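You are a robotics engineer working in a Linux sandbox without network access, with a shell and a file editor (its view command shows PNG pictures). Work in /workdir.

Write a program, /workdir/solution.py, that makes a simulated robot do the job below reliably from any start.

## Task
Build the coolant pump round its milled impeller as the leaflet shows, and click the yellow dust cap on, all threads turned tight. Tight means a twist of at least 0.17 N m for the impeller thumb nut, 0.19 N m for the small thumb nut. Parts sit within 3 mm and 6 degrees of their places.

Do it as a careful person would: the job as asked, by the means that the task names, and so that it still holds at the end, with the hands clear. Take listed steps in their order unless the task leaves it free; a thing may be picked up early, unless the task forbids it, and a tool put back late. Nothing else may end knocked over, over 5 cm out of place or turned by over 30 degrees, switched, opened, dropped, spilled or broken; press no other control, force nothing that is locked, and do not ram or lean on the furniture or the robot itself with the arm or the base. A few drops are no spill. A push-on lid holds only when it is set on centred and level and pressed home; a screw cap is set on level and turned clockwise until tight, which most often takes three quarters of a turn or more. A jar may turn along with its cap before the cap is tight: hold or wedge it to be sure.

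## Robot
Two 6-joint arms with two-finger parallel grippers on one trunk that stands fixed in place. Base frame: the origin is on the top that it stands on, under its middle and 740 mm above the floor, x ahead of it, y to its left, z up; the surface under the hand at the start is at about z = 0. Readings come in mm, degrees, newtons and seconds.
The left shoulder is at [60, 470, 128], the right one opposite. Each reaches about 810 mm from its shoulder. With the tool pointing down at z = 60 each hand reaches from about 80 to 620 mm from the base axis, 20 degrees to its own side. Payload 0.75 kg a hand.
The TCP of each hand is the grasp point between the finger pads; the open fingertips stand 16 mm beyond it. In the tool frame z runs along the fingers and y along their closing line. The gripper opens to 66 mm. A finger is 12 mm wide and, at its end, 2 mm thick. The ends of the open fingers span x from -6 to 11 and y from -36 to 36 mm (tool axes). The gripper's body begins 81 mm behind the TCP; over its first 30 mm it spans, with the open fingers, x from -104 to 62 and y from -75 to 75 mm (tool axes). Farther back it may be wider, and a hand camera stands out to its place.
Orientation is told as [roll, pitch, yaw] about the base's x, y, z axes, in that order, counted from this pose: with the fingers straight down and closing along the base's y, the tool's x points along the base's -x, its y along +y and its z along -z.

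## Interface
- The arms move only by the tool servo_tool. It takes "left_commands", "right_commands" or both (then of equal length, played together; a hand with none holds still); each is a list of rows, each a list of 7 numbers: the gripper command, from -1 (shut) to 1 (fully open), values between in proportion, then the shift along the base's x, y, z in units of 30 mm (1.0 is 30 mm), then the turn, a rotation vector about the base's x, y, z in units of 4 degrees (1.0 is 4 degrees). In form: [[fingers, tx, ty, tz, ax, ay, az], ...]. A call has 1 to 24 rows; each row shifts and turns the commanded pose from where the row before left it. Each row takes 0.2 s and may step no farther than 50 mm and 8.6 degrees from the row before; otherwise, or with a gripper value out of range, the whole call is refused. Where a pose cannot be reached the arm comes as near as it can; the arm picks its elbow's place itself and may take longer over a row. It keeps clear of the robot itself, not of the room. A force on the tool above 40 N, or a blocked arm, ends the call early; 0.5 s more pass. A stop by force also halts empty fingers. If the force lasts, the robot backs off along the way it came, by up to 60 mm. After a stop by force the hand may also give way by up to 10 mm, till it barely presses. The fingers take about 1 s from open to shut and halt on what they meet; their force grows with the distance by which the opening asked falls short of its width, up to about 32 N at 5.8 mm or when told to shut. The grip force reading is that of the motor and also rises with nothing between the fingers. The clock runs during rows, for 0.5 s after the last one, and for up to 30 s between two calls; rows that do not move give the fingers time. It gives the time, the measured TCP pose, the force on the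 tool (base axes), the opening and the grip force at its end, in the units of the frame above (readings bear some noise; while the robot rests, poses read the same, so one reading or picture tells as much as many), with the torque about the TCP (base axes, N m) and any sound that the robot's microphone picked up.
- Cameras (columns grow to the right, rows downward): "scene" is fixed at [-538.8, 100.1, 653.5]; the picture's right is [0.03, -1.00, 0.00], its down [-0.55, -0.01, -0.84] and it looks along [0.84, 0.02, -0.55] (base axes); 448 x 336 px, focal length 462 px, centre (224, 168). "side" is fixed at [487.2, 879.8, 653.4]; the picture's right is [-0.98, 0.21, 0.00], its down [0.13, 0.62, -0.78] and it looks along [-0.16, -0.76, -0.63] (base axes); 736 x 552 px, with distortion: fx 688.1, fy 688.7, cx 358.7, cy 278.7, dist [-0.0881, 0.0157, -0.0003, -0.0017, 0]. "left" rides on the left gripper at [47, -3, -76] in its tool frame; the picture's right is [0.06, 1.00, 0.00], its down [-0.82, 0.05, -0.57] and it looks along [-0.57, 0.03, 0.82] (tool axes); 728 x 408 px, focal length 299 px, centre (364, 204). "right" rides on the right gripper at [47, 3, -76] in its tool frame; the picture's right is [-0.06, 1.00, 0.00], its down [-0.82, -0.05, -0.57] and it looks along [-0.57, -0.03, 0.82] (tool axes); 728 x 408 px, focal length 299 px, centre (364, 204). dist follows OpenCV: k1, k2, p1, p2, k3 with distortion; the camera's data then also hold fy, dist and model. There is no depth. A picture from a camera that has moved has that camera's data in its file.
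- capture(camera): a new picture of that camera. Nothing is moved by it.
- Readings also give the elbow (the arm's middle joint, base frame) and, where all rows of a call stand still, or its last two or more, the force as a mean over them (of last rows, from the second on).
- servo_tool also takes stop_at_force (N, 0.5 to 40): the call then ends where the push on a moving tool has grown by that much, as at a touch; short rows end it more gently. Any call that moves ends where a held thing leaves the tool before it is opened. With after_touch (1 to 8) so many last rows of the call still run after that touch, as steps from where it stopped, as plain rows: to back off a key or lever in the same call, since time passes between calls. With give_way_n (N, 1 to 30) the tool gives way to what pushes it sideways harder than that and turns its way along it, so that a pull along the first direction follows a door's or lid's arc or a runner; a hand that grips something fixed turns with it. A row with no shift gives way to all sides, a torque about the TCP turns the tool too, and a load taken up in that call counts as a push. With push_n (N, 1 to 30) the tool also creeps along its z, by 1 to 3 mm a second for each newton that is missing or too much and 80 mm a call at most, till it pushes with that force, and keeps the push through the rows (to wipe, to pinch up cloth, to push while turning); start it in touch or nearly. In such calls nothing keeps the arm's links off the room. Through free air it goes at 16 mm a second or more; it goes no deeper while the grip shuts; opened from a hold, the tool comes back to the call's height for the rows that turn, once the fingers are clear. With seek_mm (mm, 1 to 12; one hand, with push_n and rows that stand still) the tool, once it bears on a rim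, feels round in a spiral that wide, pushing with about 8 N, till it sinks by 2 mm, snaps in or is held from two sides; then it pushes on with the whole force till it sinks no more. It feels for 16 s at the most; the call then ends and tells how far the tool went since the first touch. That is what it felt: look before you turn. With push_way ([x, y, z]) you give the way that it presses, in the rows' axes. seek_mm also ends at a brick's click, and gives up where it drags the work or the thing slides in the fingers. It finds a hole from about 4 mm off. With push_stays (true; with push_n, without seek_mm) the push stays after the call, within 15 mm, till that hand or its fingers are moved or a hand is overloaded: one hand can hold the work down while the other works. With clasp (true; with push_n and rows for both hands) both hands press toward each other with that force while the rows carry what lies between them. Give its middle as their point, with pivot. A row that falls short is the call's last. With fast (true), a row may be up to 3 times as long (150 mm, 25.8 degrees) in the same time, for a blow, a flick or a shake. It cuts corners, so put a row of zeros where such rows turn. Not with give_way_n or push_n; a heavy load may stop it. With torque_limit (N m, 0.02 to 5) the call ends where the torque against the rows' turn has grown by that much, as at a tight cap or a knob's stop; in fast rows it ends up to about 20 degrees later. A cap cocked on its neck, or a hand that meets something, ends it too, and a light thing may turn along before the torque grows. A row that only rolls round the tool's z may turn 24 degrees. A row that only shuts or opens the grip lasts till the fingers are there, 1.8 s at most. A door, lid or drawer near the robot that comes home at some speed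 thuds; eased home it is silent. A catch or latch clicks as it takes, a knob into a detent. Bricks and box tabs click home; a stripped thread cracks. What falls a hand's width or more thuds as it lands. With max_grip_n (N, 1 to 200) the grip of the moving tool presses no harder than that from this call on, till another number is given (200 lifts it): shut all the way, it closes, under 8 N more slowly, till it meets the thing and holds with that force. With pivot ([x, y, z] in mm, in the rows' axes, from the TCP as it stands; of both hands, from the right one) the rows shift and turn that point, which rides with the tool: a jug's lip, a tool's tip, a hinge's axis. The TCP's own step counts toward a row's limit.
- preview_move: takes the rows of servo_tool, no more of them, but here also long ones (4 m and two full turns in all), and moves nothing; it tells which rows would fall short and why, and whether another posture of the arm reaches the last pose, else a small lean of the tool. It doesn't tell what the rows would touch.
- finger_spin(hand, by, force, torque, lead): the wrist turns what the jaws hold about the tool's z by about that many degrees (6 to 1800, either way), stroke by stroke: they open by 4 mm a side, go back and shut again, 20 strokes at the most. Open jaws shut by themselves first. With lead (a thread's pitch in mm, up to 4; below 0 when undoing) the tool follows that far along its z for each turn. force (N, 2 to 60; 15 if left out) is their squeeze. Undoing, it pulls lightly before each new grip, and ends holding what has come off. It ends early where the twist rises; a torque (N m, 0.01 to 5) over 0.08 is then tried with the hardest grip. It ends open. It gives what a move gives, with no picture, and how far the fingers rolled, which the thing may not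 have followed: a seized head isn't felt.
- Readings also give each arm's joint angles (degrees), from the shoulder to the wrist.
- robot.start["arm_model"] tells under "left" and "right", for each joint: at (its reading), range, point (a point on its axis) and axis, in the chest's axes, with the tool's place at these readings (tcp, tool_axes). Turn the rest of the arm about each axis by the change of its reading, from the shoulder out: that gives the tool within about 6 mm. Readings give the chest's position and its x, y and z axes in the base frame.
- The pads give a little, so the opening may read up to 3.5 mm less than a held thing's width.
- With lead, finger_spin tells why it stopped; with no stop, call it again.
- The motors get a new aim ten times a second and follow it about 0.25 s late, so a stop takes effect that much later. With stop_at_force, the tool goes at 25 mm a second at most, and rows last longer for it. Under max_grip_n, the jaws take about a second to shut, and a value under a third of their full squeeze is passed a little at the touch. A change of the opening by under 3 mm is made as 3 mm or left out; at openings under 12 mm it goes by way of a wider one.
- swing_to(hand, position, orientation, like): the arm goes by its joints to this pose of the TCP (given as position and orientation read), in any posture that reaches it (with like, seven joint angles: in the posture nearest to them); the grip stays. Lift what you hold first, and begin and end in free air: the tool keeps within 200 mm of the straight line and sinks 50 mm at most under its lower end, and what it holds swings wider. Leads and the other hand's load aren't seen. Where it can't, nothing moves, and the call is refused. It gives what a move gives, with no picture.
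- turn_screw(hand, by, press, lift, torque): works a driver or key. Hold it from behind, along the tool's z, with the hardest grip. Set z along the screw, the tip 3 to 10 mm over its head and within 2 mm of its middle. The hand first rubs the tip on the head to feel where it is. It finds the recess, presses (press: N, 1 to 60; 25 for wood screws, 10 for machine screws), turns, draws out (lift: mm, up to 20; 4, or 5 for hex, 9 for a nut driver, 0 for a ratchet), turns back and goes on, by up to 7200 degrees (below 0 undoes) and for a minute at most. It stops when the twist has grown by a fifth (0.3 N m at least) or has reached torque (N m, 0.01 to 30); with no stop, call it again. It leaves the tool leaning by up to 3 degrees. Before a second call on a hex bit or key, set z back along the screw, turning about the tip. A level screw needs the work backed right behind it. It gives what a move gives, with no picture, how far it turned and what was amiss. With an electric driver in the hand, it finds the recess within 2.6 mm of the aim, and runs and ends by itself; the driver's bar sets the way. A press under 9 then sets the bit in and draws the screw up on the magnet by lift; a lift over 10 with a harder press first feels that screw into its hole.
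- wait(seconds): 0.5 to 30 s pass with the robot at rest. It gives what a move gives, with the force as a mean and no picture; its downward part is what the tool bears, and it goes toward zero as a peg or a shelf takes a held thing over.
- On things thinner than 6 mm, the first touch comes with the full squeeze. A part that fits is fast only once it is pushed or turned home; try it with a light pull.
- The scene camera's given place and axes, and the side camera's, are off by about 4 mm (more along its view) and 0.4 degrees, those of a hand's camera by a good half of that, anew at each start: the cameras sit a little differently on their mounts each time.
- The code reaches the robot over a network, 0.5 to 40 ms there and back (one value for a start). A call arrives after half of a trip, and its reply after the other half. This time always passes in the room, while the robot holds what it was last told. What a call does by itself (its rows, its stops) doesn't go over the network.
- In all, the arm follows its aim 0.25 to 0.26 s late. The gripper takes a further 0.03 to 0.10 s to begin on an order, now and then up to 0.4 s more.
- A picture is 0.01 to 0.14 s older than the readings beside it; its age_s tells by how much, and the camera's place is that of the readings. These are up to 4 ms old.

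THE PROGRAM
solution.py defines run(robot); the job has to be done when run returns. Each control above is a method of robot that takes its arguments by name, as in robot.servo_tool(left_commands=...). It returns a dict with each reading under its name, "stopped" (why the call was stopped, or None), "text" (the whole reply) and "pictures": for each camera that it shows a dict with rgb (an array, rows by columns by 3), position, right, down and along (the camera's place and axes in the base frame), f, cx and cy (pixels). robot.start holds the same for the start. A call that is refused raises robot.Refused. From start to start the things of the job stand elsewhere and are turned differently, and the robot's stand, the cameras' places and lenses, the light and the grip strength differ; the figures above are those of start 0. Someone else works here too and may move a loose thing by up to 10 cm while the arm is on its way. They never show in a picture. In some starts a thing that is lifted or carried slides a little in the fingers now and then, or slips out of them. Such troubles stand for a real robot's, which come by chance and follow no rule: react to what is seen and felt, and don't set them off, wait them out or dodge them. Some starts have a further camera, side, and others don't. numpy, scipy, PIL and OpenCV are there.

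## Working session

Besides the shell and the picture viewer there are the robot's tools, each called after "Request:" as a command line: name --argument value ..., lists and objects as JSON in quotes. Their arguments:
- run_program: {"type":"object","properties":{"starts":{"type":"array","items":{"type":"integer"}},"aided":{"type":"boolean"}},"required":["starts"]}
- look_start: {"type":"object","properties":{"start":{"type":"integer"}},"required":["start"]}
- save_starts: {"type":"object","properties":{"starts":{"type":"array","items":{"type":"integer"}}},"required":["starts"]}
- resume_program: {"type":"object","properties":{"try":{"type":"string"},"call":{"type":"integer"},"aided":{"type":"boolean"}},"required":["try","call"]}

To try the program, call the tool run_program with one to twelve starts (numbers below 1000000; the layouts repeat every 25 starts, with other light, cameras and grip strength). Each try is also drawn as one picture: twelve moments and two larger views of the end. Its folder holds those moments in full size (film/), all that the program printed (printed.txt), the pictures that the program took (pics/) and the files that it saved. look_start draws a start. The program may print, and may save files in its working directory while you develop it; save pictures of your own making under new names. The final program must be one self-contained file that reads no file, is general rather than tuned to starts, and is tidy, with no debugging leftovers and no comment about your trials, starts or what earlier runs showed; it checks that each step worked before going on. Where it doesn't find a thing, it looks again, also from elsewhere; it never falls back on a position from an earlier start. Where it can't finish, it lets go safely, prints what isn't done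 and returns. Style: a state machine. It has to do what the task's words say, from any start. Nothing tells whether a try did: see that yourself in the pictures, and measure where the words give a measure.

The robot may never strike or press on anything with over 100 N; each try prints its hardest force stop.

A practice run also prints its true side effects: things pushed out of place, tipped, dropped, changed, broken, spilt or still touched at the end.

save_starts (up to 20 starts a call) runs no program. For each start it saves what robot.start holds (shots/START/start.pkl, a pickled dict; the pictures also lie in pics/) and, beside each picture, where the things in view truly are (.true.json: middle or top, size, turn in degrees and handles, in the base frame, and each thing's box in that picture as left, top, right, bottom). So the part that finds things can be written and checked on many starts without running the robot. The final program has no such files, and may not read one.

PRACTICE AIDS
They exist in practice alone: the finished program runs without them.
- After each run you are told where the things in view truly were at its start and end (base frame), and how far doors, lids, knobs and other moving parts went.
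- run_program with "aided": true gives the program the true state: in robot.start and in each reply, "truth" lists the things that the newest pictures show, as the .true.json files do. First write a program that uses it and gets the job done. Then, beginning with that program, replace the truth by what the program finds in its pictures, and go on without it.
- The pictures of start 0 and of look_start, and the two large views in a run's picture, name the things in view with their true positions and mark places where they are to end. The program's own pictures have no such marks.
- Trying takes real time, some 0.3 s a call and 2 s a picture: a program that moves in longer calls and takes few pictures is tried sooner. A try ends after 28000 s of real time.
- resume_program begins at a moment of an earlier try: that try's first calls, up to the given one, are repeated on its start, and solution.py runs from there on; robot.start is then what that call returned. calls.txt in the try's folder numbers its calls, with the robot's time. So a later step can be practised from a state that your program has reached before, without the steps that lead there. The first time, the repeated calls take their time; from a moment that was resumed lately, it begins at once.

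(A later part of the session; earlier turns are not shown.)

Request:
run_program --starts '[401,402,404,406,407,409,410,411,412,413,416,417]' --aided true

```text
start 401: the program ran to its end; ended at 911 s after 771 calls; force stops 0; side effects: none; picture: runs/033_start401/film.png
truly, at the start (base frame, mm): shaft seal middle [285.0, 310.0, 5.0], turned 135.0 degrees; bronze spacer middle [364.0, 406.0, 5.0], turned -119.0 degrees; milled impeller middle [409.0, 349.0, 16.0], turned 99.0 degrees; dowel pin middle [153.0, -97.0, 24.0], turned -110.0 degrees; dowel pin middle [136.0, -144.0, 24.0], turned -110.0 degrees; pump casing middle [559.0, 285.0, 20.0], turned 41.0 degrees; inlet cover middle [77.0, 216.0, 19.0], turned -1.0 degrees; impeller thumb nut middle [355.0, 502.0, 11.0], turned -47.0 degrees; dust cap middle [26.0, -174.0, 7.0], turned -151.0 degrees; small thumb nut middle [105.0, 38.0, 8.0], turned 61.0 degrees; small thumb nut middle [357.0, 16.0, 8.0], turned -138.0 degrees; small thumb nut middle [229.0, -24.0, 8.0], turned 58.0 degrees; pump pedestal middle [276.0, 120.0, 51.0], turned -135.0 degrees; leaflet middle [497.0, -170.0, 133.0], turned -137.0 degrees
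truly, at the end (base frame, mm): shaft seal middle [276.0, 120.0, 44.0], turned 104.0 degrees; bronze spacer middle [276.0, 120.0, 53.0], turned -166.0 degrees; milled impeller middle [276.0, 120.0, 73.0], turned 44.0 degrees; dowel pin middle [239.0, 157.0, 46.0], turned -90.0 degrees; dowel pin middle [326.0, 134.0, 46.0], turned -89.0 degrees; pump casing middle [275.0, 118.0, 60.0], turned -135.0 degrees; inlet cover middle [278.0, 132.0, 99.0], turned -15.0 degrees; impeller thumb nut middle [276.0, 120.0, 99.0], turned -76.0 degrees; dust cap middle [275.0, 120.0, 115.0], turned -120.0 degrees; small thumb nut middle [313.0, 83.0, 96.0], turned 104.0 degrees; small thumb nut middle [290.0, 171.0, 96.0], turned 11.0 degrees; small thumb nut middle [225.0, 106.0, 96.0], turned 138.0 degrees; pump pedestal middle [276.0, 120.0, 51.0], turned -135.0 degrees; dowel holder middle [145.0, -121.0, 10.0], turned -110.0 degrees; leaflet middle [497.0, -170.0, 133.0], turned -137.0 degrees
[542] Trouble: the small thumb nut has slipped out of the fingers
[771] The pump is built.
calls 771 cpu 84

start 402: the program ran to its end; ended at 912 s after 823 calls; force stops 0; side effects: none; picture: runs/033_start402/film.png
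truly, at the start (base frame, mm): shaft seal middle [190.0, 165.0, 5.0], turned -83.0 degrees; bronze spacer middle [348.0, 338.0, 5.0], turned -42.0 degrees; milled impeller middle [281.0, 312.0, 16.0], turned -8.0 degrees; dowel pin middle [12.0, -164.0, 24.0], turned -121.0 degrees; dowel pin middle [-14.0, -207.0, 24.0], turned -121.0 degrees; pump casing middle [493.0, 113.0, 20.0], turned 144.0 degrees; inlet cover middle [145.0, -86.0, 19.0], turned -121.0 degrees; impeller thumb nut middle [266.0, 198.0, 11.0], turned -41.0 degrees; dust cap middle [119.0, -267.0, 7.0], turned 115.0 degrees; small thumb nut middle [136.0, 72.0, 8.0], turned -46.0 degrees; small thumb nut middle [71.0, 60.0, 8.0], turned 123.0 degrees; small thumb nut middle [450.0, -59.0, 8.0], turned 111.0 degrees; pump pedestal middle [276.0, 50.0, 51.0], turned -135.0 degrees; leaflet middle [583.0, -119.0, 133.0], turned -134.0 degrees; dowel holder middle [-1.0, -185.0, 10.0], turned -121.0 degrees
truly, at the end (base frame, mm): shaft seal middle [276.0, 49.0, 44.0], turned -81.0 degrees; bronze spacer middle [276.0, 50.0, 53.0], turned -74.0 degrees; milled impeller middle [276.0, 49.0, 73.0], turned -18.0 degrees; dowel pin middle [326.0, 63.0, 46.0], turned -149.0 degrees; dowel pin middle [239.0, 86.0, 46.0], turned -164.0 degrees; pump casing middle [275.0, 48.0, 60.0], turned -135.0 degrees; inlet cover middle [284.0, 40.0, 99.0], turned -135.0 degrees; impeller thumb nut middle [276.0, 50.0, 99.0], turned -7.0 degrees; dust cap middle [276.0, 49.0, 115.0], turned 100.0 degrees; small thumb nut middle [289.0, 101.0, 96.0], turned 83.0 degrees; small thumb nut middle [313.0, 12.0, 96.0], turned -149.0 degrees; small thumb nut middle [225.0, 36.0, 96.0], turned -114.0 degrees; dowel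 holder middle [-1.0, -187.0, 10.0], turned -121.0 degrees; pump pedestal middle [276.0, 50.0, 51.0], turned -135.0 degrees
[823] The pump is built.
calls 823 cpu 70

start 404: the program ran to its end; ended at 941 s after 808 calls; force stops 0; side effects: none; picture: runs/033_start404/film.png
truly, at the start (base frame, mm): shaft seal middle [69.0, 53.0, 5.0], turned -55.0 degrees; bronze spacer middle [287.0, 258.0, 5.0], turned -63.0 degrees; milled impeller middle [587.0, 138.0, 16.0], turned 118.0 degrees; dowel pin middle [62.0, -79.0, 24.0], turned -140.0 degrees; dowel pin middle [24.0, -111.0, 24.0], turned -140.0 degrees; pump casing middle [447.0, 217.0, 20.0], turned -64.0 degrees; inlet cover middle [210.0, -137.0, 19.0], turned 117.0 degrees; impeller thumb nut middle [177.0, 265.0, 11.0], turned 73.0 degrees; dust cap middle [75.0, -182.0, 7.0], turned -60.0 degrees; small thumb nut middle [252.0, 189.0, 8.0], turned -114.0 degrees; small thumb nut middle [273.0, -273.0, 8.0], turned 121.0 degrees; small thumb nut middle [122.0, 2.0, 8.0], turned 66.0 degrees; pump pedestal middle [276.0, 50.0, 51.0], turned -135.0 degrees; leaflet middle [572.0, -205.0, 133.0], turned -136.0 degrees; dowel holder middle [43.0, -95.0, 10.0], turned -140.0 degrees
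truly, at the end (base frame, mm): bronze spacer middle [275.0, 50.0, 53.0], turned -79.0 degrees; milled impeller middle [276.0, 50.0, 73.0], turned 104.0 degrees; dowel pin middle [326.0, 63.0, 46.0], turned -120.0 degrees; dowel pin middle [239.0, 86.0, 46.0], turned -166.0 degrees; pump casing middle [275.0, 48.0, 60.0], turned -136.0 degrees; inlet cover middle [279.0, 62.0, 99.0], turned -15.0 degrees; impeller thumb nut middle [276.0, 50.0, 99.0], turned 123.0 degrees; dust cap middle [276.0, 50.0, 115.0], turned -75.0 degrees; small thumb nut middle [289.0, 101.0, 96.0], turned -104.0 degrees; small thumb nut middle [225.0, 36.0, 96.0], turned -105.0 degrees; small thumb nut middle [313.0, 12.0, 96.0], turned 124.0 degrees; pump pedestal middle [276.0, 50.0, 51.0], turned -135.0 degrees; dowel holder middle [43.0, -96.0, 10.0], turned -141.0 degrees; leaflet middle [572.0, -205.0, 133.0], turned -136.0 degrees
[808] The pump is built.
calls 808 cpu 70

start 406: the program ran to its end; ended at 989 s after 831 calls; force stops 0; side effects: none; picture: runs/033_start406/film.png
truly, at the start (base frame, mm): shaft seal middle [415.0, 177.0, 5.0], turned -171.0 degrees; bronze spacer middle [217.0, 213.0, 5.0], turned 95.0 degrees; milled impeller middle [537.0, 288.0, 16.0], turned -122.0 degrees; dowel pin middle [7.0, -110.0, 24.0], turned -113.0 degrees; dowel pin middle [-13.0, -156.0, 24.0], turned -113.0 degrees; pump casing middle [388.0, 387.0, 20.0], turned 165.0 degrees; inlet cover middle [204.0, -184.0, 19.0], turned -54.0 degrees; impeller thumb nut middle [107.0, 248.0, 11.0], turned -141.0 degrees; dust cap middle [-37.0, -356.0, 7.0], turned -172.0 degrees; small thumb nut middle [42.0, -279.0, 8.0], turned -110.0 degrees; small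 thumb nut middle [206.0, 144.0, 8.0], turned 19.0 degrees; small thumb nut middle [321.0, 168.0, 8.0], turned -108.0 degrees; leaflet middle [535.0, -145.0, 133.0], turned -128.0 degrees
truly, at the end (base frame, mm): shaft seal middle [240.0, 15.0, 45.0], turned 160.0 degrees; bronze spacer middle [240.0, 14.0, 53.0], turned 94.0 degrees; milled impeller middle [240.0, 14.0, 73.0], turned -142.0 degrees; dowel pin middle [290.0, 28.0, 46.0], turned -105.0 degrees; dowel pin middle [203.0, 51.0, 46.0], turned -135.0 degrees; pump casing middle [239.0, 13.0, 60.0], turned -135.0 degrees; inlet cover middle [243.0, 27.0, 99.0], turned -15.0 degrees; impeller thumb nut middle [240.0, 14.0, 99.0], turned -76.0 degrees; dust cap middle [240.0, 15.0, 115.0], turned 8.0 degrees; small thumb nut middle [189.0, 1.0, 96.0], turned -65.0 degrees; small thumb nut middle [278.0, -23.0, 96.0], turned 59.0 degrees; small thumb nut middle [254.0, 66.0, 96.0], turned -97.0 degrees; dowel holder middle [-3.0, -134.0, 10.0], turned -113.0 degrees; pump pedestal middle [240.0, 14.0, 51.0], turned -135.0 degrees; leaflet middle [535.0, -145.0, 133.0], turned -128.0 degrees
[831] The pump is built.
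calls 831 cpu 109

start 407: the program ran to its end; ended at 1064 s after 920 calls; force stops 0; side effects: none; picture: runs/033_start407/film.png
truly, at the start (base frame, mm): shaft seal middle [388.0, 271.0, 5.0], turned -11.0 degrees; bronze spacer middle [109.0, 99.0, 5.0], turned -153.0 degrees; milled impeller middle [546.0, 374.0, 16.0], turned -17.0 degrees; dowel pin middle [91.0, -169.0, 24.0], turned -143.0 degrees; dowel pin middle [51.0, -199.0, 24.0], turned -143.0 degrees; pump casing middle [501.0, 86.0, 20.0], turned -114.0 degrees; inlet cover middle [272.0, -156.0, 19.0], turned -140.0 degrees; impeller thumb nut middle [403.0, 178.0, 11.0], turned 13.0 degrees; dust cap middle [-33.0, -104.0, 7.0], turned 17.0 degrees; small thumb nut middle [328.0, -62.0, 8.0], turned -47.0 degrees; small thumb nut middle [87.0, -268.0, 8.0], turned -126.0 degrees; small thumb nut middle [-55.0, -204.0, 8.0], turned 158.0 degrees; pump pedestal middle [276.0, 49.0, 51.0], turned -135.0 degrees; leaflet middle [565.0, -203.0, 133.0], turned -136.0 degrees; dowel holder middle [71.0, -184.0, 10.0], turned -143.0 degrees
truly, at the end (base frame, mm): shaft seal middle [276.0, 50.0, 45.0], turned -43.0 degrees; bronze spacer middle [275.0, 49.0, 53.0], turned -125.0 degrees; milled impeller middle [276.0, 49.0, 73.0], turned -77.0 degrees; dowel pin middle [326.0, 63.0, 46.0], turned -151.0 degrees; dowel pin middle [239.0, 86.0, 46.0], turned -177.0 degrees; pump casing middle [274.0, 47.0, 60.0], turned -135.0 degrees; inlet cover middle [264.0, 46.0, 99.0], turned 105.0 degrees; impeller thumb nut middle [276.0, 49.0, 99.0], turned 46.0 degrees; dust cap middle [275.0, 49.0, 115.0], turned -57.0 degrees; small thumb nut middle [289.0, 101.0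, 96.0], turned 8.0 degrees; small thumb nut middle [225.0, 36.0, 96.0], turned -22.0 degrees; small thumb nut middle [313.0, 12.0, 96.0], turned 178.0 degrees; dowel holder middle [71.0, -186.0, 10.0], turned -143.0 degrees; pump pedestal middle [276.0, 49.0, 51.0], turned -135.0 degrees; leaflet middle [565.0, -203.0, 133.0], turned -136.0 degrees
[920] The pump is built.
calls 920 cpu 95

start 409: the program ran to its end; ended at 1018 s after 854 calls; force stops 0; side effects: none; picture: runs/033_start409/film.png
truly, at the start (base frame, mm): shaft seal middle [502.0, 465.0, 5.0], turned 77.0 degrees; bronze spacer middle [264.0, 401.0, 5.0], turned -66.0 degrees; milled impeller middle [365.0, 480.0, 16.0], turned -174.0 degrees; dowel pin middle [198.0, -75.0, 24.0], turned -126.0 degrees; dowel pin middle [169.0, -115.0, 24.0], turned -126.0 degrees; pump casing middle [415.0, 213.0, 20.0], turned 47.0 degrees; inlet cover middle [154.0, -261.0, 19.0], turned 146.0 degrees; impeller thumb nut middle [592.0, 230.0, 11.0], turned -113.0 degrees; dust cap middle [120.0, 82.0, 7.0], turned -142.0 degrees; small thumb nut middle [225.0, 242.0, 8.0], turned 62.0 degrees; small thumb nut middle [166.0, -10.0, 8.0], turned 27.0 degrees; small thumb nut middle [-131.0, -21.0, 8.0], turned -32.0 degrees; leaflet middle [471.0, -145.0, 133.0], turned -136.0 degrees; dowel holder middle [184.0, -95.0, 10.0], turned -126.0 degrees; pump pedestal middle [276.0, 120.0, 51.0], turned -135.0 degrees
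truly, at the end (base frame, mm): shaft seal middle [276.0, 120.0, 45.0], turned 15.0 degrees; bronze spacer middle [276.0, 120.0, 54.0], turned -110.0 degrees; milled impeller middle [240.0, 316.0, 17.0], turned -119.0 degrees; dowel pin middle [239.0, 157.0, 46.0], turned -121.0 degrees; dowel pin middle [326.0, 134.0, 46.0], turned -106.0 degrees; pump casing middle [415.0, 213.0, 20.0], turned 47.0 degrees; inlet cover middle [154.0, -261.0, 19.0], turned 146.0 degrees; impeller thumb nut middle [592.0, 230.0, 11.0], turned -113.0 degrees; dust cap middle [120.0, 82.0, 7.0], turned -142.0 degrees; small thumb nut middle [225.0, 242.0, 8.0], turned 62.0 degrees; small thumb nut middle [166.0, -10.0, 8.0], turned 27.0 degrees; small thumb nut middle [-131.0, -21.0, 8.0], turned -32.0 degrees; pump pedestal middle [276.0, 120.0, 51.0], turned -135.0 degrees; dowel holder middle [184.0, -94.0, 10.0], turned -126.0 degrees; leaflet middle [471.0, -145.0, 133.0], turned -136.0 degrees
[342] Trouble: the impeller has slipped out of the fingers
[371] Trouble: the impeller has slipped out of the fingers
[850] Giving up: finding the impeller has failed 6 times
[854] Not done: impeller, impeller thumb nut, casing, inlet cover, small thumb nut, small thumb nut, small thumb nut, dust cap
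calls 854 cpu 121

start 410: the program ran to its end; ended at 996 s after 848 calls; force stops 0; side effects: none; picture: runs/033_start410/film.png
truly, at the start (base frame, mm): shaft seal middle [191.0, 152.0, 5.0], turned -79.0 degrees; bronze spacer middle [424.0, 259.0, 5.0], turned 176.0 degrees; milled impeller middle [358.0, 332.0, 16.0], turned 137.0 degrees; dowel pin middle [154.0, -219.0, 24.0], turned -160.0 degrees; dowel pin middle [107.0, -237.0, 24.0], turned -160.0 degrees; pump casing middle [541.0, 59.0, 20.0], turned -51.0 degrees; inlet cover middle [379.0, -124.0, 19.0], turned -122.0 degrees; impeller thumb nut middle [311.0, 224.0, 11.0], turned 83.0 degrees; dust cap middle [117.0, -48.0, 7.0], turned -74.0 degrees; small thumb nut middle [392.0, 213.0, 8.0], turned -49.0 degrees; small thumb nut middle [-45.0, -219.0, 8.0], turned -45.0 degrees; small thumb nut middle [139.0, 109.0, 8.0], turned 10.0 degrees; pump pedestal middle [276.0, 50.0, 51.0], turned -135.0 degrees; dowel holder middle [130.0, -228.0, 10.0], turned -160.0 degrees; leaflet middle [599.0, -182.0, 133.0], turned -137.0 degrees
truly, at the end (base frame, mm): shaft seal middle [276.0, 49.0, 45.0], turned -78.0 degrees; bronze spacer middle [276.0, 49.0, 53.0], turned 114.0 degrees; milled impeller middle [276.0, 49.0, 73.0], turned 103.0 degrees; dowel pin middle [239.0, 86.0, 46.0], turned -180.0 degrees; dowel pin middle [326.0, 63.0, 46.0], turned -166.0 degrees; pump casing middle [276.0, 47.0, 60.0], turned -135.0 degrees; inlet cover middle [285.0, 41.0, 99.0], turned -135.0 degrees; impeller thumb nut middle [276.0, 50.0, 99.0], turned 115.0 degrees; dust cap middle [276.0, 50.0, 115.0], turned -60.0 degrees; small thumb nut middle [225.0, 36.0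, 96.0], turned -35.0 degrees; small thumb nut middle [289.0, 101.0, 96.0], turned 74.0 degrees; small thumb nut middle [313.0, 12.0, 96.0], turned 142.0 degrees; dowel holder middle [131.0, -228.0, 10.0], turned -159.0 degrees; pump pedestal middle [276.0, 50.0, 51.0], turned -135.0 degrees; leaflet middle [599.0, -182.0, 133.0], turned -137.0 degrees
[848] The pump is built.
calls 848 cpu 87

start 411: the program ran to its end; ended at 942 s after 827 calls; force stops 0; side effects: none; picture: runs/033_start411/film.png
truly, at the start (base frame, mm): shaft seal middle [394.0, 376.0, 5.0], turned 46.0 degrees; bronze spacer middle [315.0, 475.0, 5.0], turned 33.0 degrees; milled impeller middle [600.0, 254.0, 16.0], turned 127.0 degrees; dowel pin middle [152.0, -12.0, 24.0], turned -133.0 degrees; dowel pin middle [118.0, -49.0, 24.0], turned -133.0 degrees; pump casing middle [478.0, 160.0, 20.0], turned -128.0 degrees; inlet cover middle [383.0, -36.0, 19.0], turned 130.0 degrees; impeller thumb nut middle [458.0, 379.0, 11.0], turned 150.0 degrees; dust cap middle [106.0, 86.0, 7.0], turned 72.0 degrees; small thumb nut middle [202.0, 24.0, 8.0], turned 155.0 degrees; small thumb nut middle [4.0, -109.0, 8.0], turned -107.0 degrees; small thumb nut middle [191.0, -248.0, 8.0], turned 122.0 degrees; pump pedestal middle [276.0, 120.0, 51.0], turned -135.0 degrees; dowel holder middle [135.0, -31.0, 10.0], turned -133.0 degrees; leaflet middle [625.0, -88.0, 133.0], turned -136.0 degrees
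truly, at the end (base frame, mm): shaft seal middle [275.0, 120.0, 44.0], turned 7.0 degrees; bronze spacer middle [276.0, 120.0, 53.0], turned -28.0 degrees; milled impeller middle [276.0, 120.0, 73.0], turned 104.0 degrees; dowel pin middle [239.0, 157.0, 46.0], turned -120.0 degrees; dowel pin middle [326.0, 134.0, 46.0], turned -90.0 degrees; pump casing middle [275.0, 118.0, 60.0], turned -134.0 degrees; inlet cover middle [264.0, 116.0, 99.0], turned 105.0 degrees; impeller thumb nut middle [276.0, 120.0, 99.0], turned 154.0 degrees; dust cap middle [275.0, 119.0, 116.0], turned 87.0 degrees; small thumb nut middle [313.0, 83.0, 96.0], turned -85.0 degrees; small thumb nut middle [290.0, 171.0, 96.0], turned -108.0 degrees; small thumb nut middle [225.0, 106.0, 96.0], turned 179.0 degrees; pump pedestal middle [276.0, 120.0, 51.0], turned -135.0 degrees; dowel holder middle [135.0, -30.0, 10.0], turned -133.0 degrees
[827] The pump is built.
calls 827 cpu 65

start 412: the program ran to its end; ended at 998 s after 866 calls; force stops 0; side effects: none; picture: runs/033_start412/film.png
truly, at the start (base frame, mm): shaft seal middle [192.0, 142.0, 5.0], turned -43.0 degrees; bronze spacer middle [282.0, 366.0, 5.0], turned -131.0 degrees; milled impeller middle [364.0, 246.0, 16.0], turned 52.0 degrees; dowel pin middle [66.0, -93.0, 24.0], turned -99.0 degrees; dowel pin middle [57.0, -142.0, 24.0], turned -99.0 degrees; pump casing middle [445.0, 149.0, 20.0], turned -136.0 degrees; inlet cover middle [196.0, -224.0, 19.0], turned 138.0 degrees; impeller thumb nut middle [437.0, -40.0, 11.0], turned 180.0 degrees; dust cap middle [-41.0, -214.0, 7.0], turned 156.0 degrees; small thumb nut middle [301.0, -120.0, 8.0], turned -28.0 degrees; small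 thumb nut middle [101.0, 194.0, 8.0], turned 61.0 degrees; small thumb nut middle [238.0, -113.0, 8.0], turned -147.0 degrees; pump pedestal middle [276.0, 50.0, 51.0], turned -135.0 degrees; leaflet middle [547.0, -202.0, 133.0], turned -138.0 degrees; dowel holder middle [62.0, -117.0, 10.0], turned -99.0 degrees
truly, at the end (base frame, mm): shaft seal middle [276.0, 50.0, 44.0], turned -14.0 degrees; bronze spacer middle [276.0, 50.0, 53.0], turned -163.0 degrees; milled impeller middle [276.0, 49.0, 73.0], turned 44.0 degrees; dowel pin middle [326.0, 63.0, 46.0], turned -75.0 degrees; dowel pin middle [239.0, 86.0, 46.0], turned -132.0 degrees; pump casing middle [274.0, 48.0, 60.0], turned -135.0 degrees; inlet cover middle [279.0, 62.0, 99.0], turned -15.0 degrees; impeller thumb nut middle [276.0, 50.0, 99.0], turned -73.0 degrees; dust cap middle [276.0, 50.0, 115.0], turned 112.0 degrees; small thumb nut middle [225.0, 36.0, 96.0], turned 98.0 degrees; small thumb nut middle [313.0, 12.0, 96.0], turned -167.0 degrees; small thumb nut middle [289.0, 101.0, 96.0], turned -81.0 degrees; dowel holder middle [63.0, -117.0, 10.0], turned -100.0 degrees; pump pedestal middle [276.0, 50.0, 51.0], turned -135.0 degrees; leaflet middle [547.0, -202.0, 133.0], turned -138.0 degrees
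[866] The pump is built.
calls 866 cpu 81

start 413: the program ran to its end; ended at 1005 s after 841 calls; force stops 0; side effects: none; picture: runs/033_start413/film.png
truly, at the start (base frame, mm): shaft seal middle [493.0, 287.0, 5.0], turned -128.0 degrees; bronze spacer middle [389.0, 346.0, 5.0], turned -116.0 degrees; milled impeller middle [321.0, 223.0, 16.0], turned 173.0 degrees; dowel pin middle [30.0, -149.0, 24.0], turned -151.0 degrees; dowel pin middle [-14.0, -173.0, 24.0], turned -151.0 degrees; pump casing middle [457.0, 127.0, 20.0], turned 50.0 degrees; inlet cover middle [232.0, -125.0, 19.0], turned -134.0 degrees; impeller thumb nut middle [596.0, 247.0, 11.0], turned 56.0 degrees; dust cap middle [59.0, -233.0, 7.0], turned 107.0 degrees; small thumb nut middle [184.0, -267.0, 8.0], turned -55.0 degrees; small thumb nut middle [355.0, -55.0, 8.0], turned -173.0 degrees; small thumb nut middle [101.0, 9.0, 8.0], turned -46.0 degrees; pump pedestal middle [276.0, 50.0, 51.0], turned -135.0 degrees; leaflet middle [551.0, -169.0, 133.0], turned -143.0 degrees; dowel holder middle [8.0, -161.0, 10.0], turned -151.0 degrees
truly, at the end (base frame, mm): shaft seal middle [276.0, 50.0, 44.0], turned -173.0 degrees; bronze spacer middle [276.0, 50.0, 53.0], turned -164.0 degrees; milled impeller middle [276.0, 49.0, 73.0], turned 163.0 degrees; dowel pin middle [326.0, 63.0, 46.0], turned -120.0 degrees; dowel pin middle [239.0, 86.0, 46.0], turned -179.0 degrees; pump casing middle [274.0, 48.0, 60.0], turned -135.0 degrees; inlet cover middle [284.0, 40.0, 99.0], turned -135.0 degrees; impeller thumb nut middle [276.0, 50.0, 99.0], turned 61.0 degrees; dust cap middle [276.0, 49.0, 115.0], turned 90.0 degrees; small thumb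 nut middle [225.0, 36.0, 96.0], turned 66.0 degrees; small thumb nut middle [289.0, 101.0, 96.0], turned -43.0 degrees; small thumb nut middle [313.0, 12.0, 96.0], turned -60.0 degrees; dowel holder middle [8.0, -162.0, 10.0], turned -151.0 degrees; pump pedestal middle [276.0, 50.0, 51.0], turned -135.0 degrees; leaflet middle [551.0, -169.0, 133.0], turned -143.0 degrees
[841] The pump is built.
calls 841 cpu 111

start 416: the program ran to its end; ended at 979 s after 821 calls; force stops 0; side effects: none; picture: runs/033_start416/film.png
truly, at the start (base frame, mm): shaft seal middle [194.0, 32.0, 5.0], turned -166.0 degrees; bronze spacer middle [185.0, 268.0, 5.0], turned 89.0 degrees; milled impeller middle [82.0, 170.0, 16.0], turned 0.0 degrees; dowel pin middle [219.0, -254.0, 24.0], turned -59.0 degrees; dowel pin middle [245.0, -296.0, 24.0], turned -59.0 degrees; pump casing middle [427.0, 337.0, 20.0], turned 101.0 degrees; inlet cover middle [247.0, -102.0, 19.0], turned 75.0 degrees; impeller thumb nut middle [514.0, 439.0, 11.0], turned -42.0 degrees; dust cap middle [381.0, -266.0, 7.0], turned 5.0 degrees; small thumb nut middle [125.0, 52.0, 8.0], turned 178.0 degrees; small thumb nut middle [483.0, 166.0, 8.0], turned 108.0 degrees; small thumb nut middle [411.0, -66.0, 8.0], turned 89.0 degrees; pump pedestal middle [310.0, 80.0, 51.0], turned -90.0 degrees; dowel holder middle [232.0, -275.0, 10.0], turned -59.0 degrees
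truly, at the end (base frame, mm): shaft seal middle [310.0, 80.0, 44.0], turned 179.0 degrees; bronze spacer middle [310.0, 80.0, 53.0], turned 89.0 degrees; milled impeller middle [310.0, 80.0, 73.0], turned 28.0 degrees; dowel pin middle [336.0, 125.0, 46.0], turned -60.0 degrees; dowel pin middle [258.0, 80.0, 46.0], turned -47.0 degrees; pump casing middle [310.0, 78.0, 60.0], turned -91.0 degrees; inlet cover middle [304.0, 91.0, 99.0], turned 29.0 degrees; impeller thumb nut middle [310.0, 80.0, 99.0], turned -54.0 degrees; dust cap middle [310.0, 80.0, 115.0], turned 37.0 degrees; small thumb nut middle [363.0, 80.0, 96.0], turned -122.0 degrees; small thumb nut middle [284.0, 34.0, 96.0], turned 117.0 degrees; small thumb nut middle [283.0, 126.0, 96.0], turned 132.0 degrees; dowel holder middle [232.0, -276.0, 10.0], turned -59.0 degrees; pump pedestal middle [310.0, 80.0, 51.0], turned -90.0 degrees
[821] The pump is built.
calls 821 cpu 93

start 417: the program ran to its end; ended at 1020 s after 890 calls; force stops 0; side effects: none; picture: runs/033_start417/film.png
truly, at the start (base frame, mm): shaft seal middle [182.0, 194.0, 5.0], turned -40.0 degrees; bronze spacer middle [268.0, 282.0, 5.0], turned 159.0 degrees; milled impeller middle [573.0, 370.0, 16.0], turned 24.0 degrees; dowel pin middle [164.0, -136.0, 24.0], turned -151.0 degrees; dowel pin middle [121.0, -160.0, 24.0], turned -151.0 degrees; pump casing middle [161.0, 321.0, 20.0], turned 31.0 degrees; inlet cover middle [268.0, -81.0, 19.0], turned -42.0 degrees; impeller thumb nut middle [518.0, 96.0, 11.0], turned 70.0 degrees; dust cap middle [158.0, 16.0, 7.0], turned -131.0 degrees; small thumb nut middle [58.0, -110.0, 8.0], turned -148.0 degrees; small thumb nut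 middle [-66.0, -62.0, 8.0], turned -110.0 degrees; small thumb nut middle [41.0, -183.0, 8.0], turned -6.0 degrees; leaflet middle [479.0, -179.0, 133.0], turned -141.0 degrees; pump pedestal middle [276.0, 120.0, 51.0], turned -135.0 degrees; dowel holder middle [142.0, -148.0, 10.0], turned -151.0 degrees
truly, at the end (base frame, mm): shaft seal middle [276.0, 120.0, 45.0], turned -72.0 degrees; bronze spacer middle [276.0, 120.0, 53.0], turned 137.0 degrees; milled impeller middle [276.0, 121.0, 73.0], turned -17.0 degrees; dowel pin middle [239.0, 157.0, 46.0], turned -137.0 degrees; dowel pin middle [326.0, 134.0, 46.0], turned -104.0 degrees; pump casing middle [275.0, 118.0, 60.0], turned -135.0 degrees; inlet cover middle [280.0, 132.0, 99.0], turned -15.0 degrees; impeller thumb nut middle [276.0, 120.0, 99.0], turned 101.0 degrees; dust cap middle [277.0, 120.0, 115.0], turned -114.0 degrees; small thumb nut middle [313.0, 83.0, 96.0], turned -122.0 degrees; small thumb nut middle [289.0, 172.0, 96.0], turned -159.0 degrees; small thumb nut middle [225.0, 107.0, 96.0], turned 62.0 degrees; dowel holder middle [143.0, -149.0, 10.0], turned -150.0 degrees; pump pedestal middle [276.0, 120.0, 51.0], turned -135.0 degrees; leaflet middle [479.0, -179.0, 133.0], turned -141.0 degrees
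[890] The pump is built.
calls 890 cpu 93
```

```bash
cd /workdir; W=200 dev/lg 033_start409 1 | awk '/impeller/{f=1} f' | head -150
```

```text
[7]   sees inlet-cover 161,-257 0.74/0.4, dowel-holder 181,-101 0.77/0.3, casing-casing 410,203 0.70/0.3, small-nut 221,234 0.87/0.3, small-nut -132,-27 0.85/0.4, small-nut 163,-16 0.85/0.3, impeller-
[7] == calibrate shaft seal t=0
[11]   pedestal True share 0.46 n 152 [20.8  5.3  4.2  1.4 -1.1  3.6]
[14]   pedestal True share 0.61 n 161 [ 3.3 -5.2 -4.   0.8 -2.  -0.5]
[18]   pedestal False share 0.79 n 168 [ 0.1  1.2  5.3  0.6 -2.7 -0.1]
[21]   pedestal False share 0.79 n 168 [ 3.2  0.8  6.1  0.2 -2.7 -0.4]
[24]   pedestal False share 0.71 n 162 [ 4.3 -0.5  2.3 -0.1 -2.8 -0.3]
[27]   pedestal False share 0.76 n 170 [ 4.9  0.3  3.6 -0.1 -2.5 -0.5]
[27] == find_pedestal shaft seal t=0
[30]   sees inlet-cover 161,-257 0.74/0.4, dowel-holder 181,-101 0.76/0.3, casing-casing 410,203 0.70/0.3, small-nut 221,233 0.84/0.3, small-nut -132,-27 0.84/0.4, small-nut 163,-16 0.84/0.3, impeller
[30] == calibrate shaft seal t=0
[34]   pedestal False share 0.40 n 168 [  4.4 -11.4  -2.8   0.6  -0.9   0.1]
[37]   pedestal False share 0.75 n 162 [  6.7 -12.1   1.   -0.4  -2.7   0.1]
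[41]   pedestal False share 0.81 n 163 [  4.8 -10.    5.3   0.8  -2.8  -0.1]
[44]   pedestal False share 0.76 n 166 [  7.8 -10.3   6.    0.4  -2.7  -0.3]
[47]   pedestal False share 0.71 n 169 [  9.3 -11.7   1.8  -0.1  -2.9  -0.4]
[50]   pedestal False share 0.73 n 171 [  9.7 -10.6   3.7   0.2  -2.4  -0.4]
[50] == find_pedestal shaft seal t=0
[53]   sees inlet-cover 161,-257 0.75/0.4, dowel-holder 181,-101 0.76/0.3, casing-casing 411,203 0.70/0.3, small-nut 221,234 0.87/0.3, small-nut -132,-27 0.85/0.4, small-nut 163,-16 0.84/0.3, impeller
[53] == calibrate shaft seal t=0
[57]   pedestal False share 0.75 n 161 [  7.1 -11.1   3.9   0.4  -2.6  -0.1]
[60]   pedestal False share 0.74 n 164 [  7.3 -12.    0.9  -0.3  -2.8  -0. ]
[64]   pedestal False share 0.80 n 162 [  5.1 -10.1   5.6   0.7  -2.7  -0.2]
[67]   pedestal False share 0.78 n 166 [  7.8 -10.5   5.5   0.4  -2.6  -0.5]
[70]   pedestal True share 0.63 n 170 [  8.5 -10.8   0.5   0.7  -0.8  -0.4]
[73]   pedestal False share 0.73 n 171 [ 2.3  0.1  3.2 -0.  -2.3 -0.3]
[73] == find_pedestal shaft seal t=0
[76]   sees inlet-cover 161,-257 0.73/0.4, dowel-holder 181,-101 0.76/0.3, casing-casing 410,203 0.70/0.3, small-nut 221,233 0.86/0.3, small-nut -132,-27 0.84/0.4, small-nut 163,-16 0.83/0.3, impeller
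[76] == calibrate shaft seal t=0
[80]   pedestal False share 0.44 n 167 [  3.9 -11.6   2.9   1.1  -2.6  -0.9]
[83]   pedestal False share 0.75 n 161 [  5.2 -12.6   0.6  -0.4  -2.6   0.1]
[87]   pedestal False share 0.82 n 162 [  3.6 -10.7   5.3   0.5  -2.5  -0. ]
[90]   pedestal False share 0.79 n 166 [  5.9 -11.4   5.1   0.1  -2.4  -0.2]
[93]   pedestal True share 0.70 n 169 [  6.8 -12.6   1.8  -0.1  -2.1  -0.1]
[96]   pedestal True share 0.76 n 171 [ 1.6  0.3  2.8 -0.  -1.3 -0.2]
[96] == find_pedestal shaft seal t=0
[99]   sees inlet-cover 161,-257 0.74/0.4, dowel-holder 181,-101 0.77/0.3, casing-casing 411,204 0.70/0.3, small-nut 220,233 0.86/0.3, small-nut -132,-27 0.84/0.4, impeller-impeller 360,469 0.77/0.3, 
[99] == calibrate shaft seal t=0
[103]   pedestal True share 0.53 n 170 [ -4.3 -11.7   0.5   0.1  -1.    1.3]
[106]   pedestal True share 0.74 n 162 [ 1.3 -0.1  0.5 -0.2 -1.  -0.6]
[110]   pedestal True share 0.80 n 162 [-0.3  0.4  1.7  0.3 -0.8 -0.2]
[110]   sees inlet-cover 167,-248 0.74/0.6, dust-cap 116,85 0.88/0.9, dowel-holder 186,-90 0.77/0.7, small-nut 164,-7 0.81/0.8, small-nut 218,248 0.81/1.4, dowel-pin 171,-110,6 0.30/0.7, dowel-pin 200
[110] offsets left [ 0.2 -0.1  0.5  4.2  3.3  1.4] [ 271.9  128.5 -133.3]
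[116]   pedestal True share 0.66 n 163 [-8.8 16.1 -4.   4.9  2.4  1.2]
[119]   pedestal True share 0.82 n 91 [-1.3  0.9 -1.4  0.7  0.6 -0.5]
[123]   pedestal True share 0.84 n 53 [ 0.6 -0.3 -0.5 -0.1  0.1  0.1]
[123]   sees dowel-holder 180,-90 0.85/1.1, inlet-cover 159,-246 0.76/1.1, small-nut 161,-6 0.82/1.2, small-nut 215,245 0.77/1.1, dust-cap 114,85 0.63/1.3, dowel-pin 165,-111,5 0.68/1.1, dowel-pin 194
[123] offsets right [-1.4 -0.5 -0.2  5.6  1.2  0.1] [ 267.9  126.1 -133.9]
[123] == carry_on shaft seal t=0
[123] == find shaft seal t=0
[123] == search shaft seal t=0
[126]   sees inlet-cover 161,-257 0.75/0.4, dowel-holder 181,-101 0.77/0.3, casing-casing 411,204 0.70/0.3, small-nut 221,234 0.86/0.3, small-nut -132,-27 0.85/0.4, small-nut 163,-16 0.83/0.3, impelle
[130]   sees dust-cap 113,82 0.86/0.8, dowel-holder 181,-94 0.76/0.6, small-nut 161,-10 0.80/0.7, small-nut 216,246 0.75/1.0, impeller-nut 583,241 0.70/0.9
[136]   sees inlet-cover 159,-248 0.81/1.0, dust-cap 112,84 0.87/0.7, dowel-holder 179,-92 0.70/0.9, small-nut 159,-7 0.77/0.8, small-nut -137,-23 0.71/0.6
[142]   sees casing-casing 405,219 0.72/0.7, impeller-impeller 348,484 0.81/1.1, small-nut 215,245 0.75/0.9, shaft-seal 483,472 0.73/0.9, bronze-spacer 250,404 0.65/1.1
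[142] == find shaft seal t=0
[142] == approach shaft seal t=0
[142]  plan left lean 0 direct True cost 5 [ 0.7 23.6 98.7 -4.2 53.8 -1.2] [483.1 471.6  -1.5]
[145]   sees shaft-seal 487,475 0.71/1.9
[145]  plan left lean 0 direct True cost 1 [ 1.1 24.3 97.6 -4.2 54.2 -0.8] [487.3 474.9  -1.9]
[146] == pick shaft seal t=0
[150]   spot share 0.71 [ 0.1  0.  -0.2 -0.  -0.1  0. ]
[154]   at grasp [ 0.5  0.   0.4  0.3 -0.4  0. ]
[156]   load share 0.60 [-0.2  0.  -0.4 -0.  -0.   0. ] w 26.70
[159]   load share 0.72 [ 0.1 -0.  -0.2 -0.1  0.1 -0. ] w 26.70
[159] == align shaft seal t=0
[159]   overview [ 92.8  96.6 103.7  98.9  91.1 100.1  66.9  70.6]
[162]   load share 0.67 [ 0.3  0.  -1.9  0.3 -0.9  0.1] w 26.70
[162]   pedestal True share 0.72 n 92 [ 0.4  0.1  0.3  0.1 -0.5 -0.1]
[167]   pedestal True share 0.77 n 96 [ 0.5 -0.   0.4  0.3 -0.5 -0. ]
[169]   load share 0.64 [-0.1  0.  -0.1  0.1  0.4 -0. ] w 26.70
[171]   off 2 [-0.5 -0.3 -0.9] [ 0.5  0.2 -0.9]
[171] == insert shaft seal t=0
[185]   lower 3.00 [ 0.2 -0.9 -0.8] [2.8, -2.3, 20.3]
[185] == release shaft seal t=190
[188] == check shaft seal t=194
[189]   pedestal True share 0.75 n 125 [ 0.2  0.3  0.4  0.1 -0.1 -0.1]
[189]  CHECK shaft seal share 0.72 n 34 [ 0.5 -0.4 -0.4  0.1 -0.2  0. ] seat 0.72 others 0.72
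[189]    truth shaft seal [ 0.  0. 45.] [40.0, 49.0] tilt 0 ped [276.0, 120.0] -135.00
[189] == next_step bronze spacer t=0
[189] == find bronze spacer t=0
[189] == approach bronze spacer t=0
[189]  plan left lean 0 direct True cost 5 [-18.3 -11.9 147.6  -4.5  40.3  -5.1] [249.7 404.4  -0.6]
[192]   sees bronze-spacer 251,408 0.77/2.0, small-nut 214,249 0.57/2.0, small-nut 433,252 0.38/1.1
[192]  plan left lean 0 direct True cost 1 [-17.4 -11.5 147.8  -4.5  39.7  -4.2] [250.7 407.6  -2.9]
[193] == pick bronze spacer t=0
[197]   spot share 0.75 [-0.9  0.2  1.6 -0.  -0.1 -0. ]
[201]   at grasp [ 0.3 -0.1 -0.5  0.2  0.3  0.1]
[203]   load share 0.77 [-0.   0.1  0.2 -0.2 -0.8  0. ] w 19.50
[206]   load share 0.77 [-0.  -0.   0.1 -0.  -0.   0. ] w 19.50
[206] == align bronze spacer t=0
[206]   overview [127.4 127.2 112.5 129.2  96.  103.9  90.2  82.8]
[209]   load share 0.79 [-0.  -0.   0.1 -0.  -0.1  0. ] w 19.50
[209]   pedestal True share 0.66 n 125 [ 0.6  0.2  0.4  0.  -0.3 -0. ]
[214]   pedestal True share 0.70 n 126 [ 0.3 -0.3  0.1  0.1 -0.2  0. ]
[216]   load share 0.85 [ 0.   0.   0.1  0.   0.  -0. ] w 19.50
[218]   off 2 [-0.4  0.2 -0.5] [ 0.  -0.  -0.5]
[218] == insert bronze spacer t=0
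[230]   lower 3.00 [-0.3 -0.4 -0.3] [2.7, -3.7, 16.9]
[230] == release bronze spacer t=230
[233] == check bronze spacer t=234
[234]   pedestal True share 0.68 n 140 [-0.2  0.2  0.3 -0.  -0.1  0. ]
[234]  CHECK bronze spacer share 0.80 n 35 [-0.4  0.2  1.1  0.1 -0.4  0. ] seat 0.80 others 0.79
[234]    truth bronze spacer [ 0.  0. 54.] [49.0, 58.0] tilt 0 ped [276.0, 120.0] -135.00
[234] == next_step dowel pin t=0
[234] == find dowel pin t=0
[234] == approach dowel pin t=0
[234]  plan left lean -16 direct True cost 6 [-79.2  41.5  62.1  -4.2  56.5  -0.8] [ 165.3 -110.6    4.7]
[237]   sees dowel-holder 179,-90 0.86/1.6, inlet-cover 159,-247 0.77/1.0, dowel-pin 165,-110,6 0.69/1.6, dowel-pin 193,-69,6 0.64/1.6
[237]  plan left lean -16 direct True cost 2 [-79.1  41.2  62.4  -4.6  56.4  -0.8] [ 164.6 -110.2    6. ]
[238] == pick dowel pin t=0
[242]   spot share 0.77 [-0.1  0.2 -0.1  0.   0.1  0. ]
[246]   at grasp [ 4.2  0.4  3.9  0.2 -0.2  0.3]
[248] == approach dowel pin t=249
[248]  plan left lean -16 direct True cost 6 [-80.6  41.6  61.7   0.5  57.4 -19.2] [ 164.4 -110.1    6. ]
[251]   sees dowel-holder 179,-90 0.83/1.5, inlet-cover 160,-247 0.78/1.0, dowel-pin 165,-111,6 0.74/1.5, dowel-pin 194,-70,6 0.71/1.5
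[251]  plan left lean -16 direct True cost 2 [-80.5  41.7  61.5   0.2  57.4 -19.1] [ 164.7 -110.7    5.9]
[252] == pick dowel pin t=0
[256]   spot share 0.67 [ 0.2  0.8 -0.1  0.2 -0.1 -0. ]
[260]   at grasp [ 0.2  0.2 -0.6  0.6 -0.9 -0. ]
[262]   load share 0.71 [0.  1.3 0.1 1.5 0.3 0.2] w 6.90
[265]   load share 0.73 [-0.3 -1.4  1.2 -3.4  1.2  0.9] w 6.90
[265] == align dowel pin t=0
[265]   overview [ 56.1  47.4 120.  105.1 120.4 136.4 108.2 123.5]
[268]   load share 0.78 [-0.1  0.1 -0.1  0.1 -0.1 -0. ] w 6.90
[268]   pedestal True share 0.74 n 56 [ 0.4  0.   0.1  0.  -0.1  0.1]
[273]   pedestal True share 0.71 n 68 [ 0.4 -0.3  0.   0.1 -0.2 -0.1]
[275]   load share 0.71 [ 0.2  0.2 -0.1  0.5 -0.3 -0. ] w 6.90
[277]   off 2 [ 0.5  0.2 -0.2] [0.2 0.3 0.2]
[277] == insert dowel pin t=0
[282]   lower 3.00 [-0.1 -0.4  0.6] [0.7, -2.2, 13.8]
[282] == release dowel pin t=279
[285] == check dowel pin t=283
[286]   pedestal True share 0.70 n 68 [-0.3  0.1  0.2  0.  -0.1  0.1]
[286]  CHECK dowel pin share 0.70 n 24 [ 0.   0.1  0.4 -0.1 -0.2  0. ] seat 0.70 others 0.51
[286]    truth dowel pin [-45.3  25.5  46. ] [26.0, 66.0] tilt 0 ped [276.0, 120.0] -135.00
[286] == next_step dowel pin t=0
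[286] == find dowel pin t=0
[286] == approach dowel pin t=0
[286]  plan left lean -8 direct True cost 3 [-76.2  39.8  63.7  -2.7  64.4 -13.6] [193.5 -69.6   5.8]
[289]   sees dowel-holder 181,-89 0.90/1.3, inlet-cover 160,-246 0.69/1.0, dowel-pin 195,-69,5 0.69/1.3
[289]  plan left lean -8 direct True cost -1 [-76.   39.8  63.9  -2.8  64.3 -13.3] [195.1 -68.8   5.2]
[290] == pick dowel pin t=0
[294]   spot share 0.43 [-1.2  0.1 -0.   0.5  1.4 -0. ]
[298]   at grasp [ 0.3  0.2 -0.3  1.7 -0.9 -0. ]
[300]   load share 0.00 [ 0. -0. -0.  0.  0.  0.] w 6.90
[303]   load share 0.86 [ 1.6  1.  -1.7 -0.1 -2.1  0. ] w 6.90
[303] == align dowel pin t=0
[303]   overview [ 99.8 131.8  61.3  74.8  57.   41.5  59.4  59.8]
[306]   load share 0.79 [-0.1 -0.  -0.   0.1  0.1 -0. ] w 6.90
```

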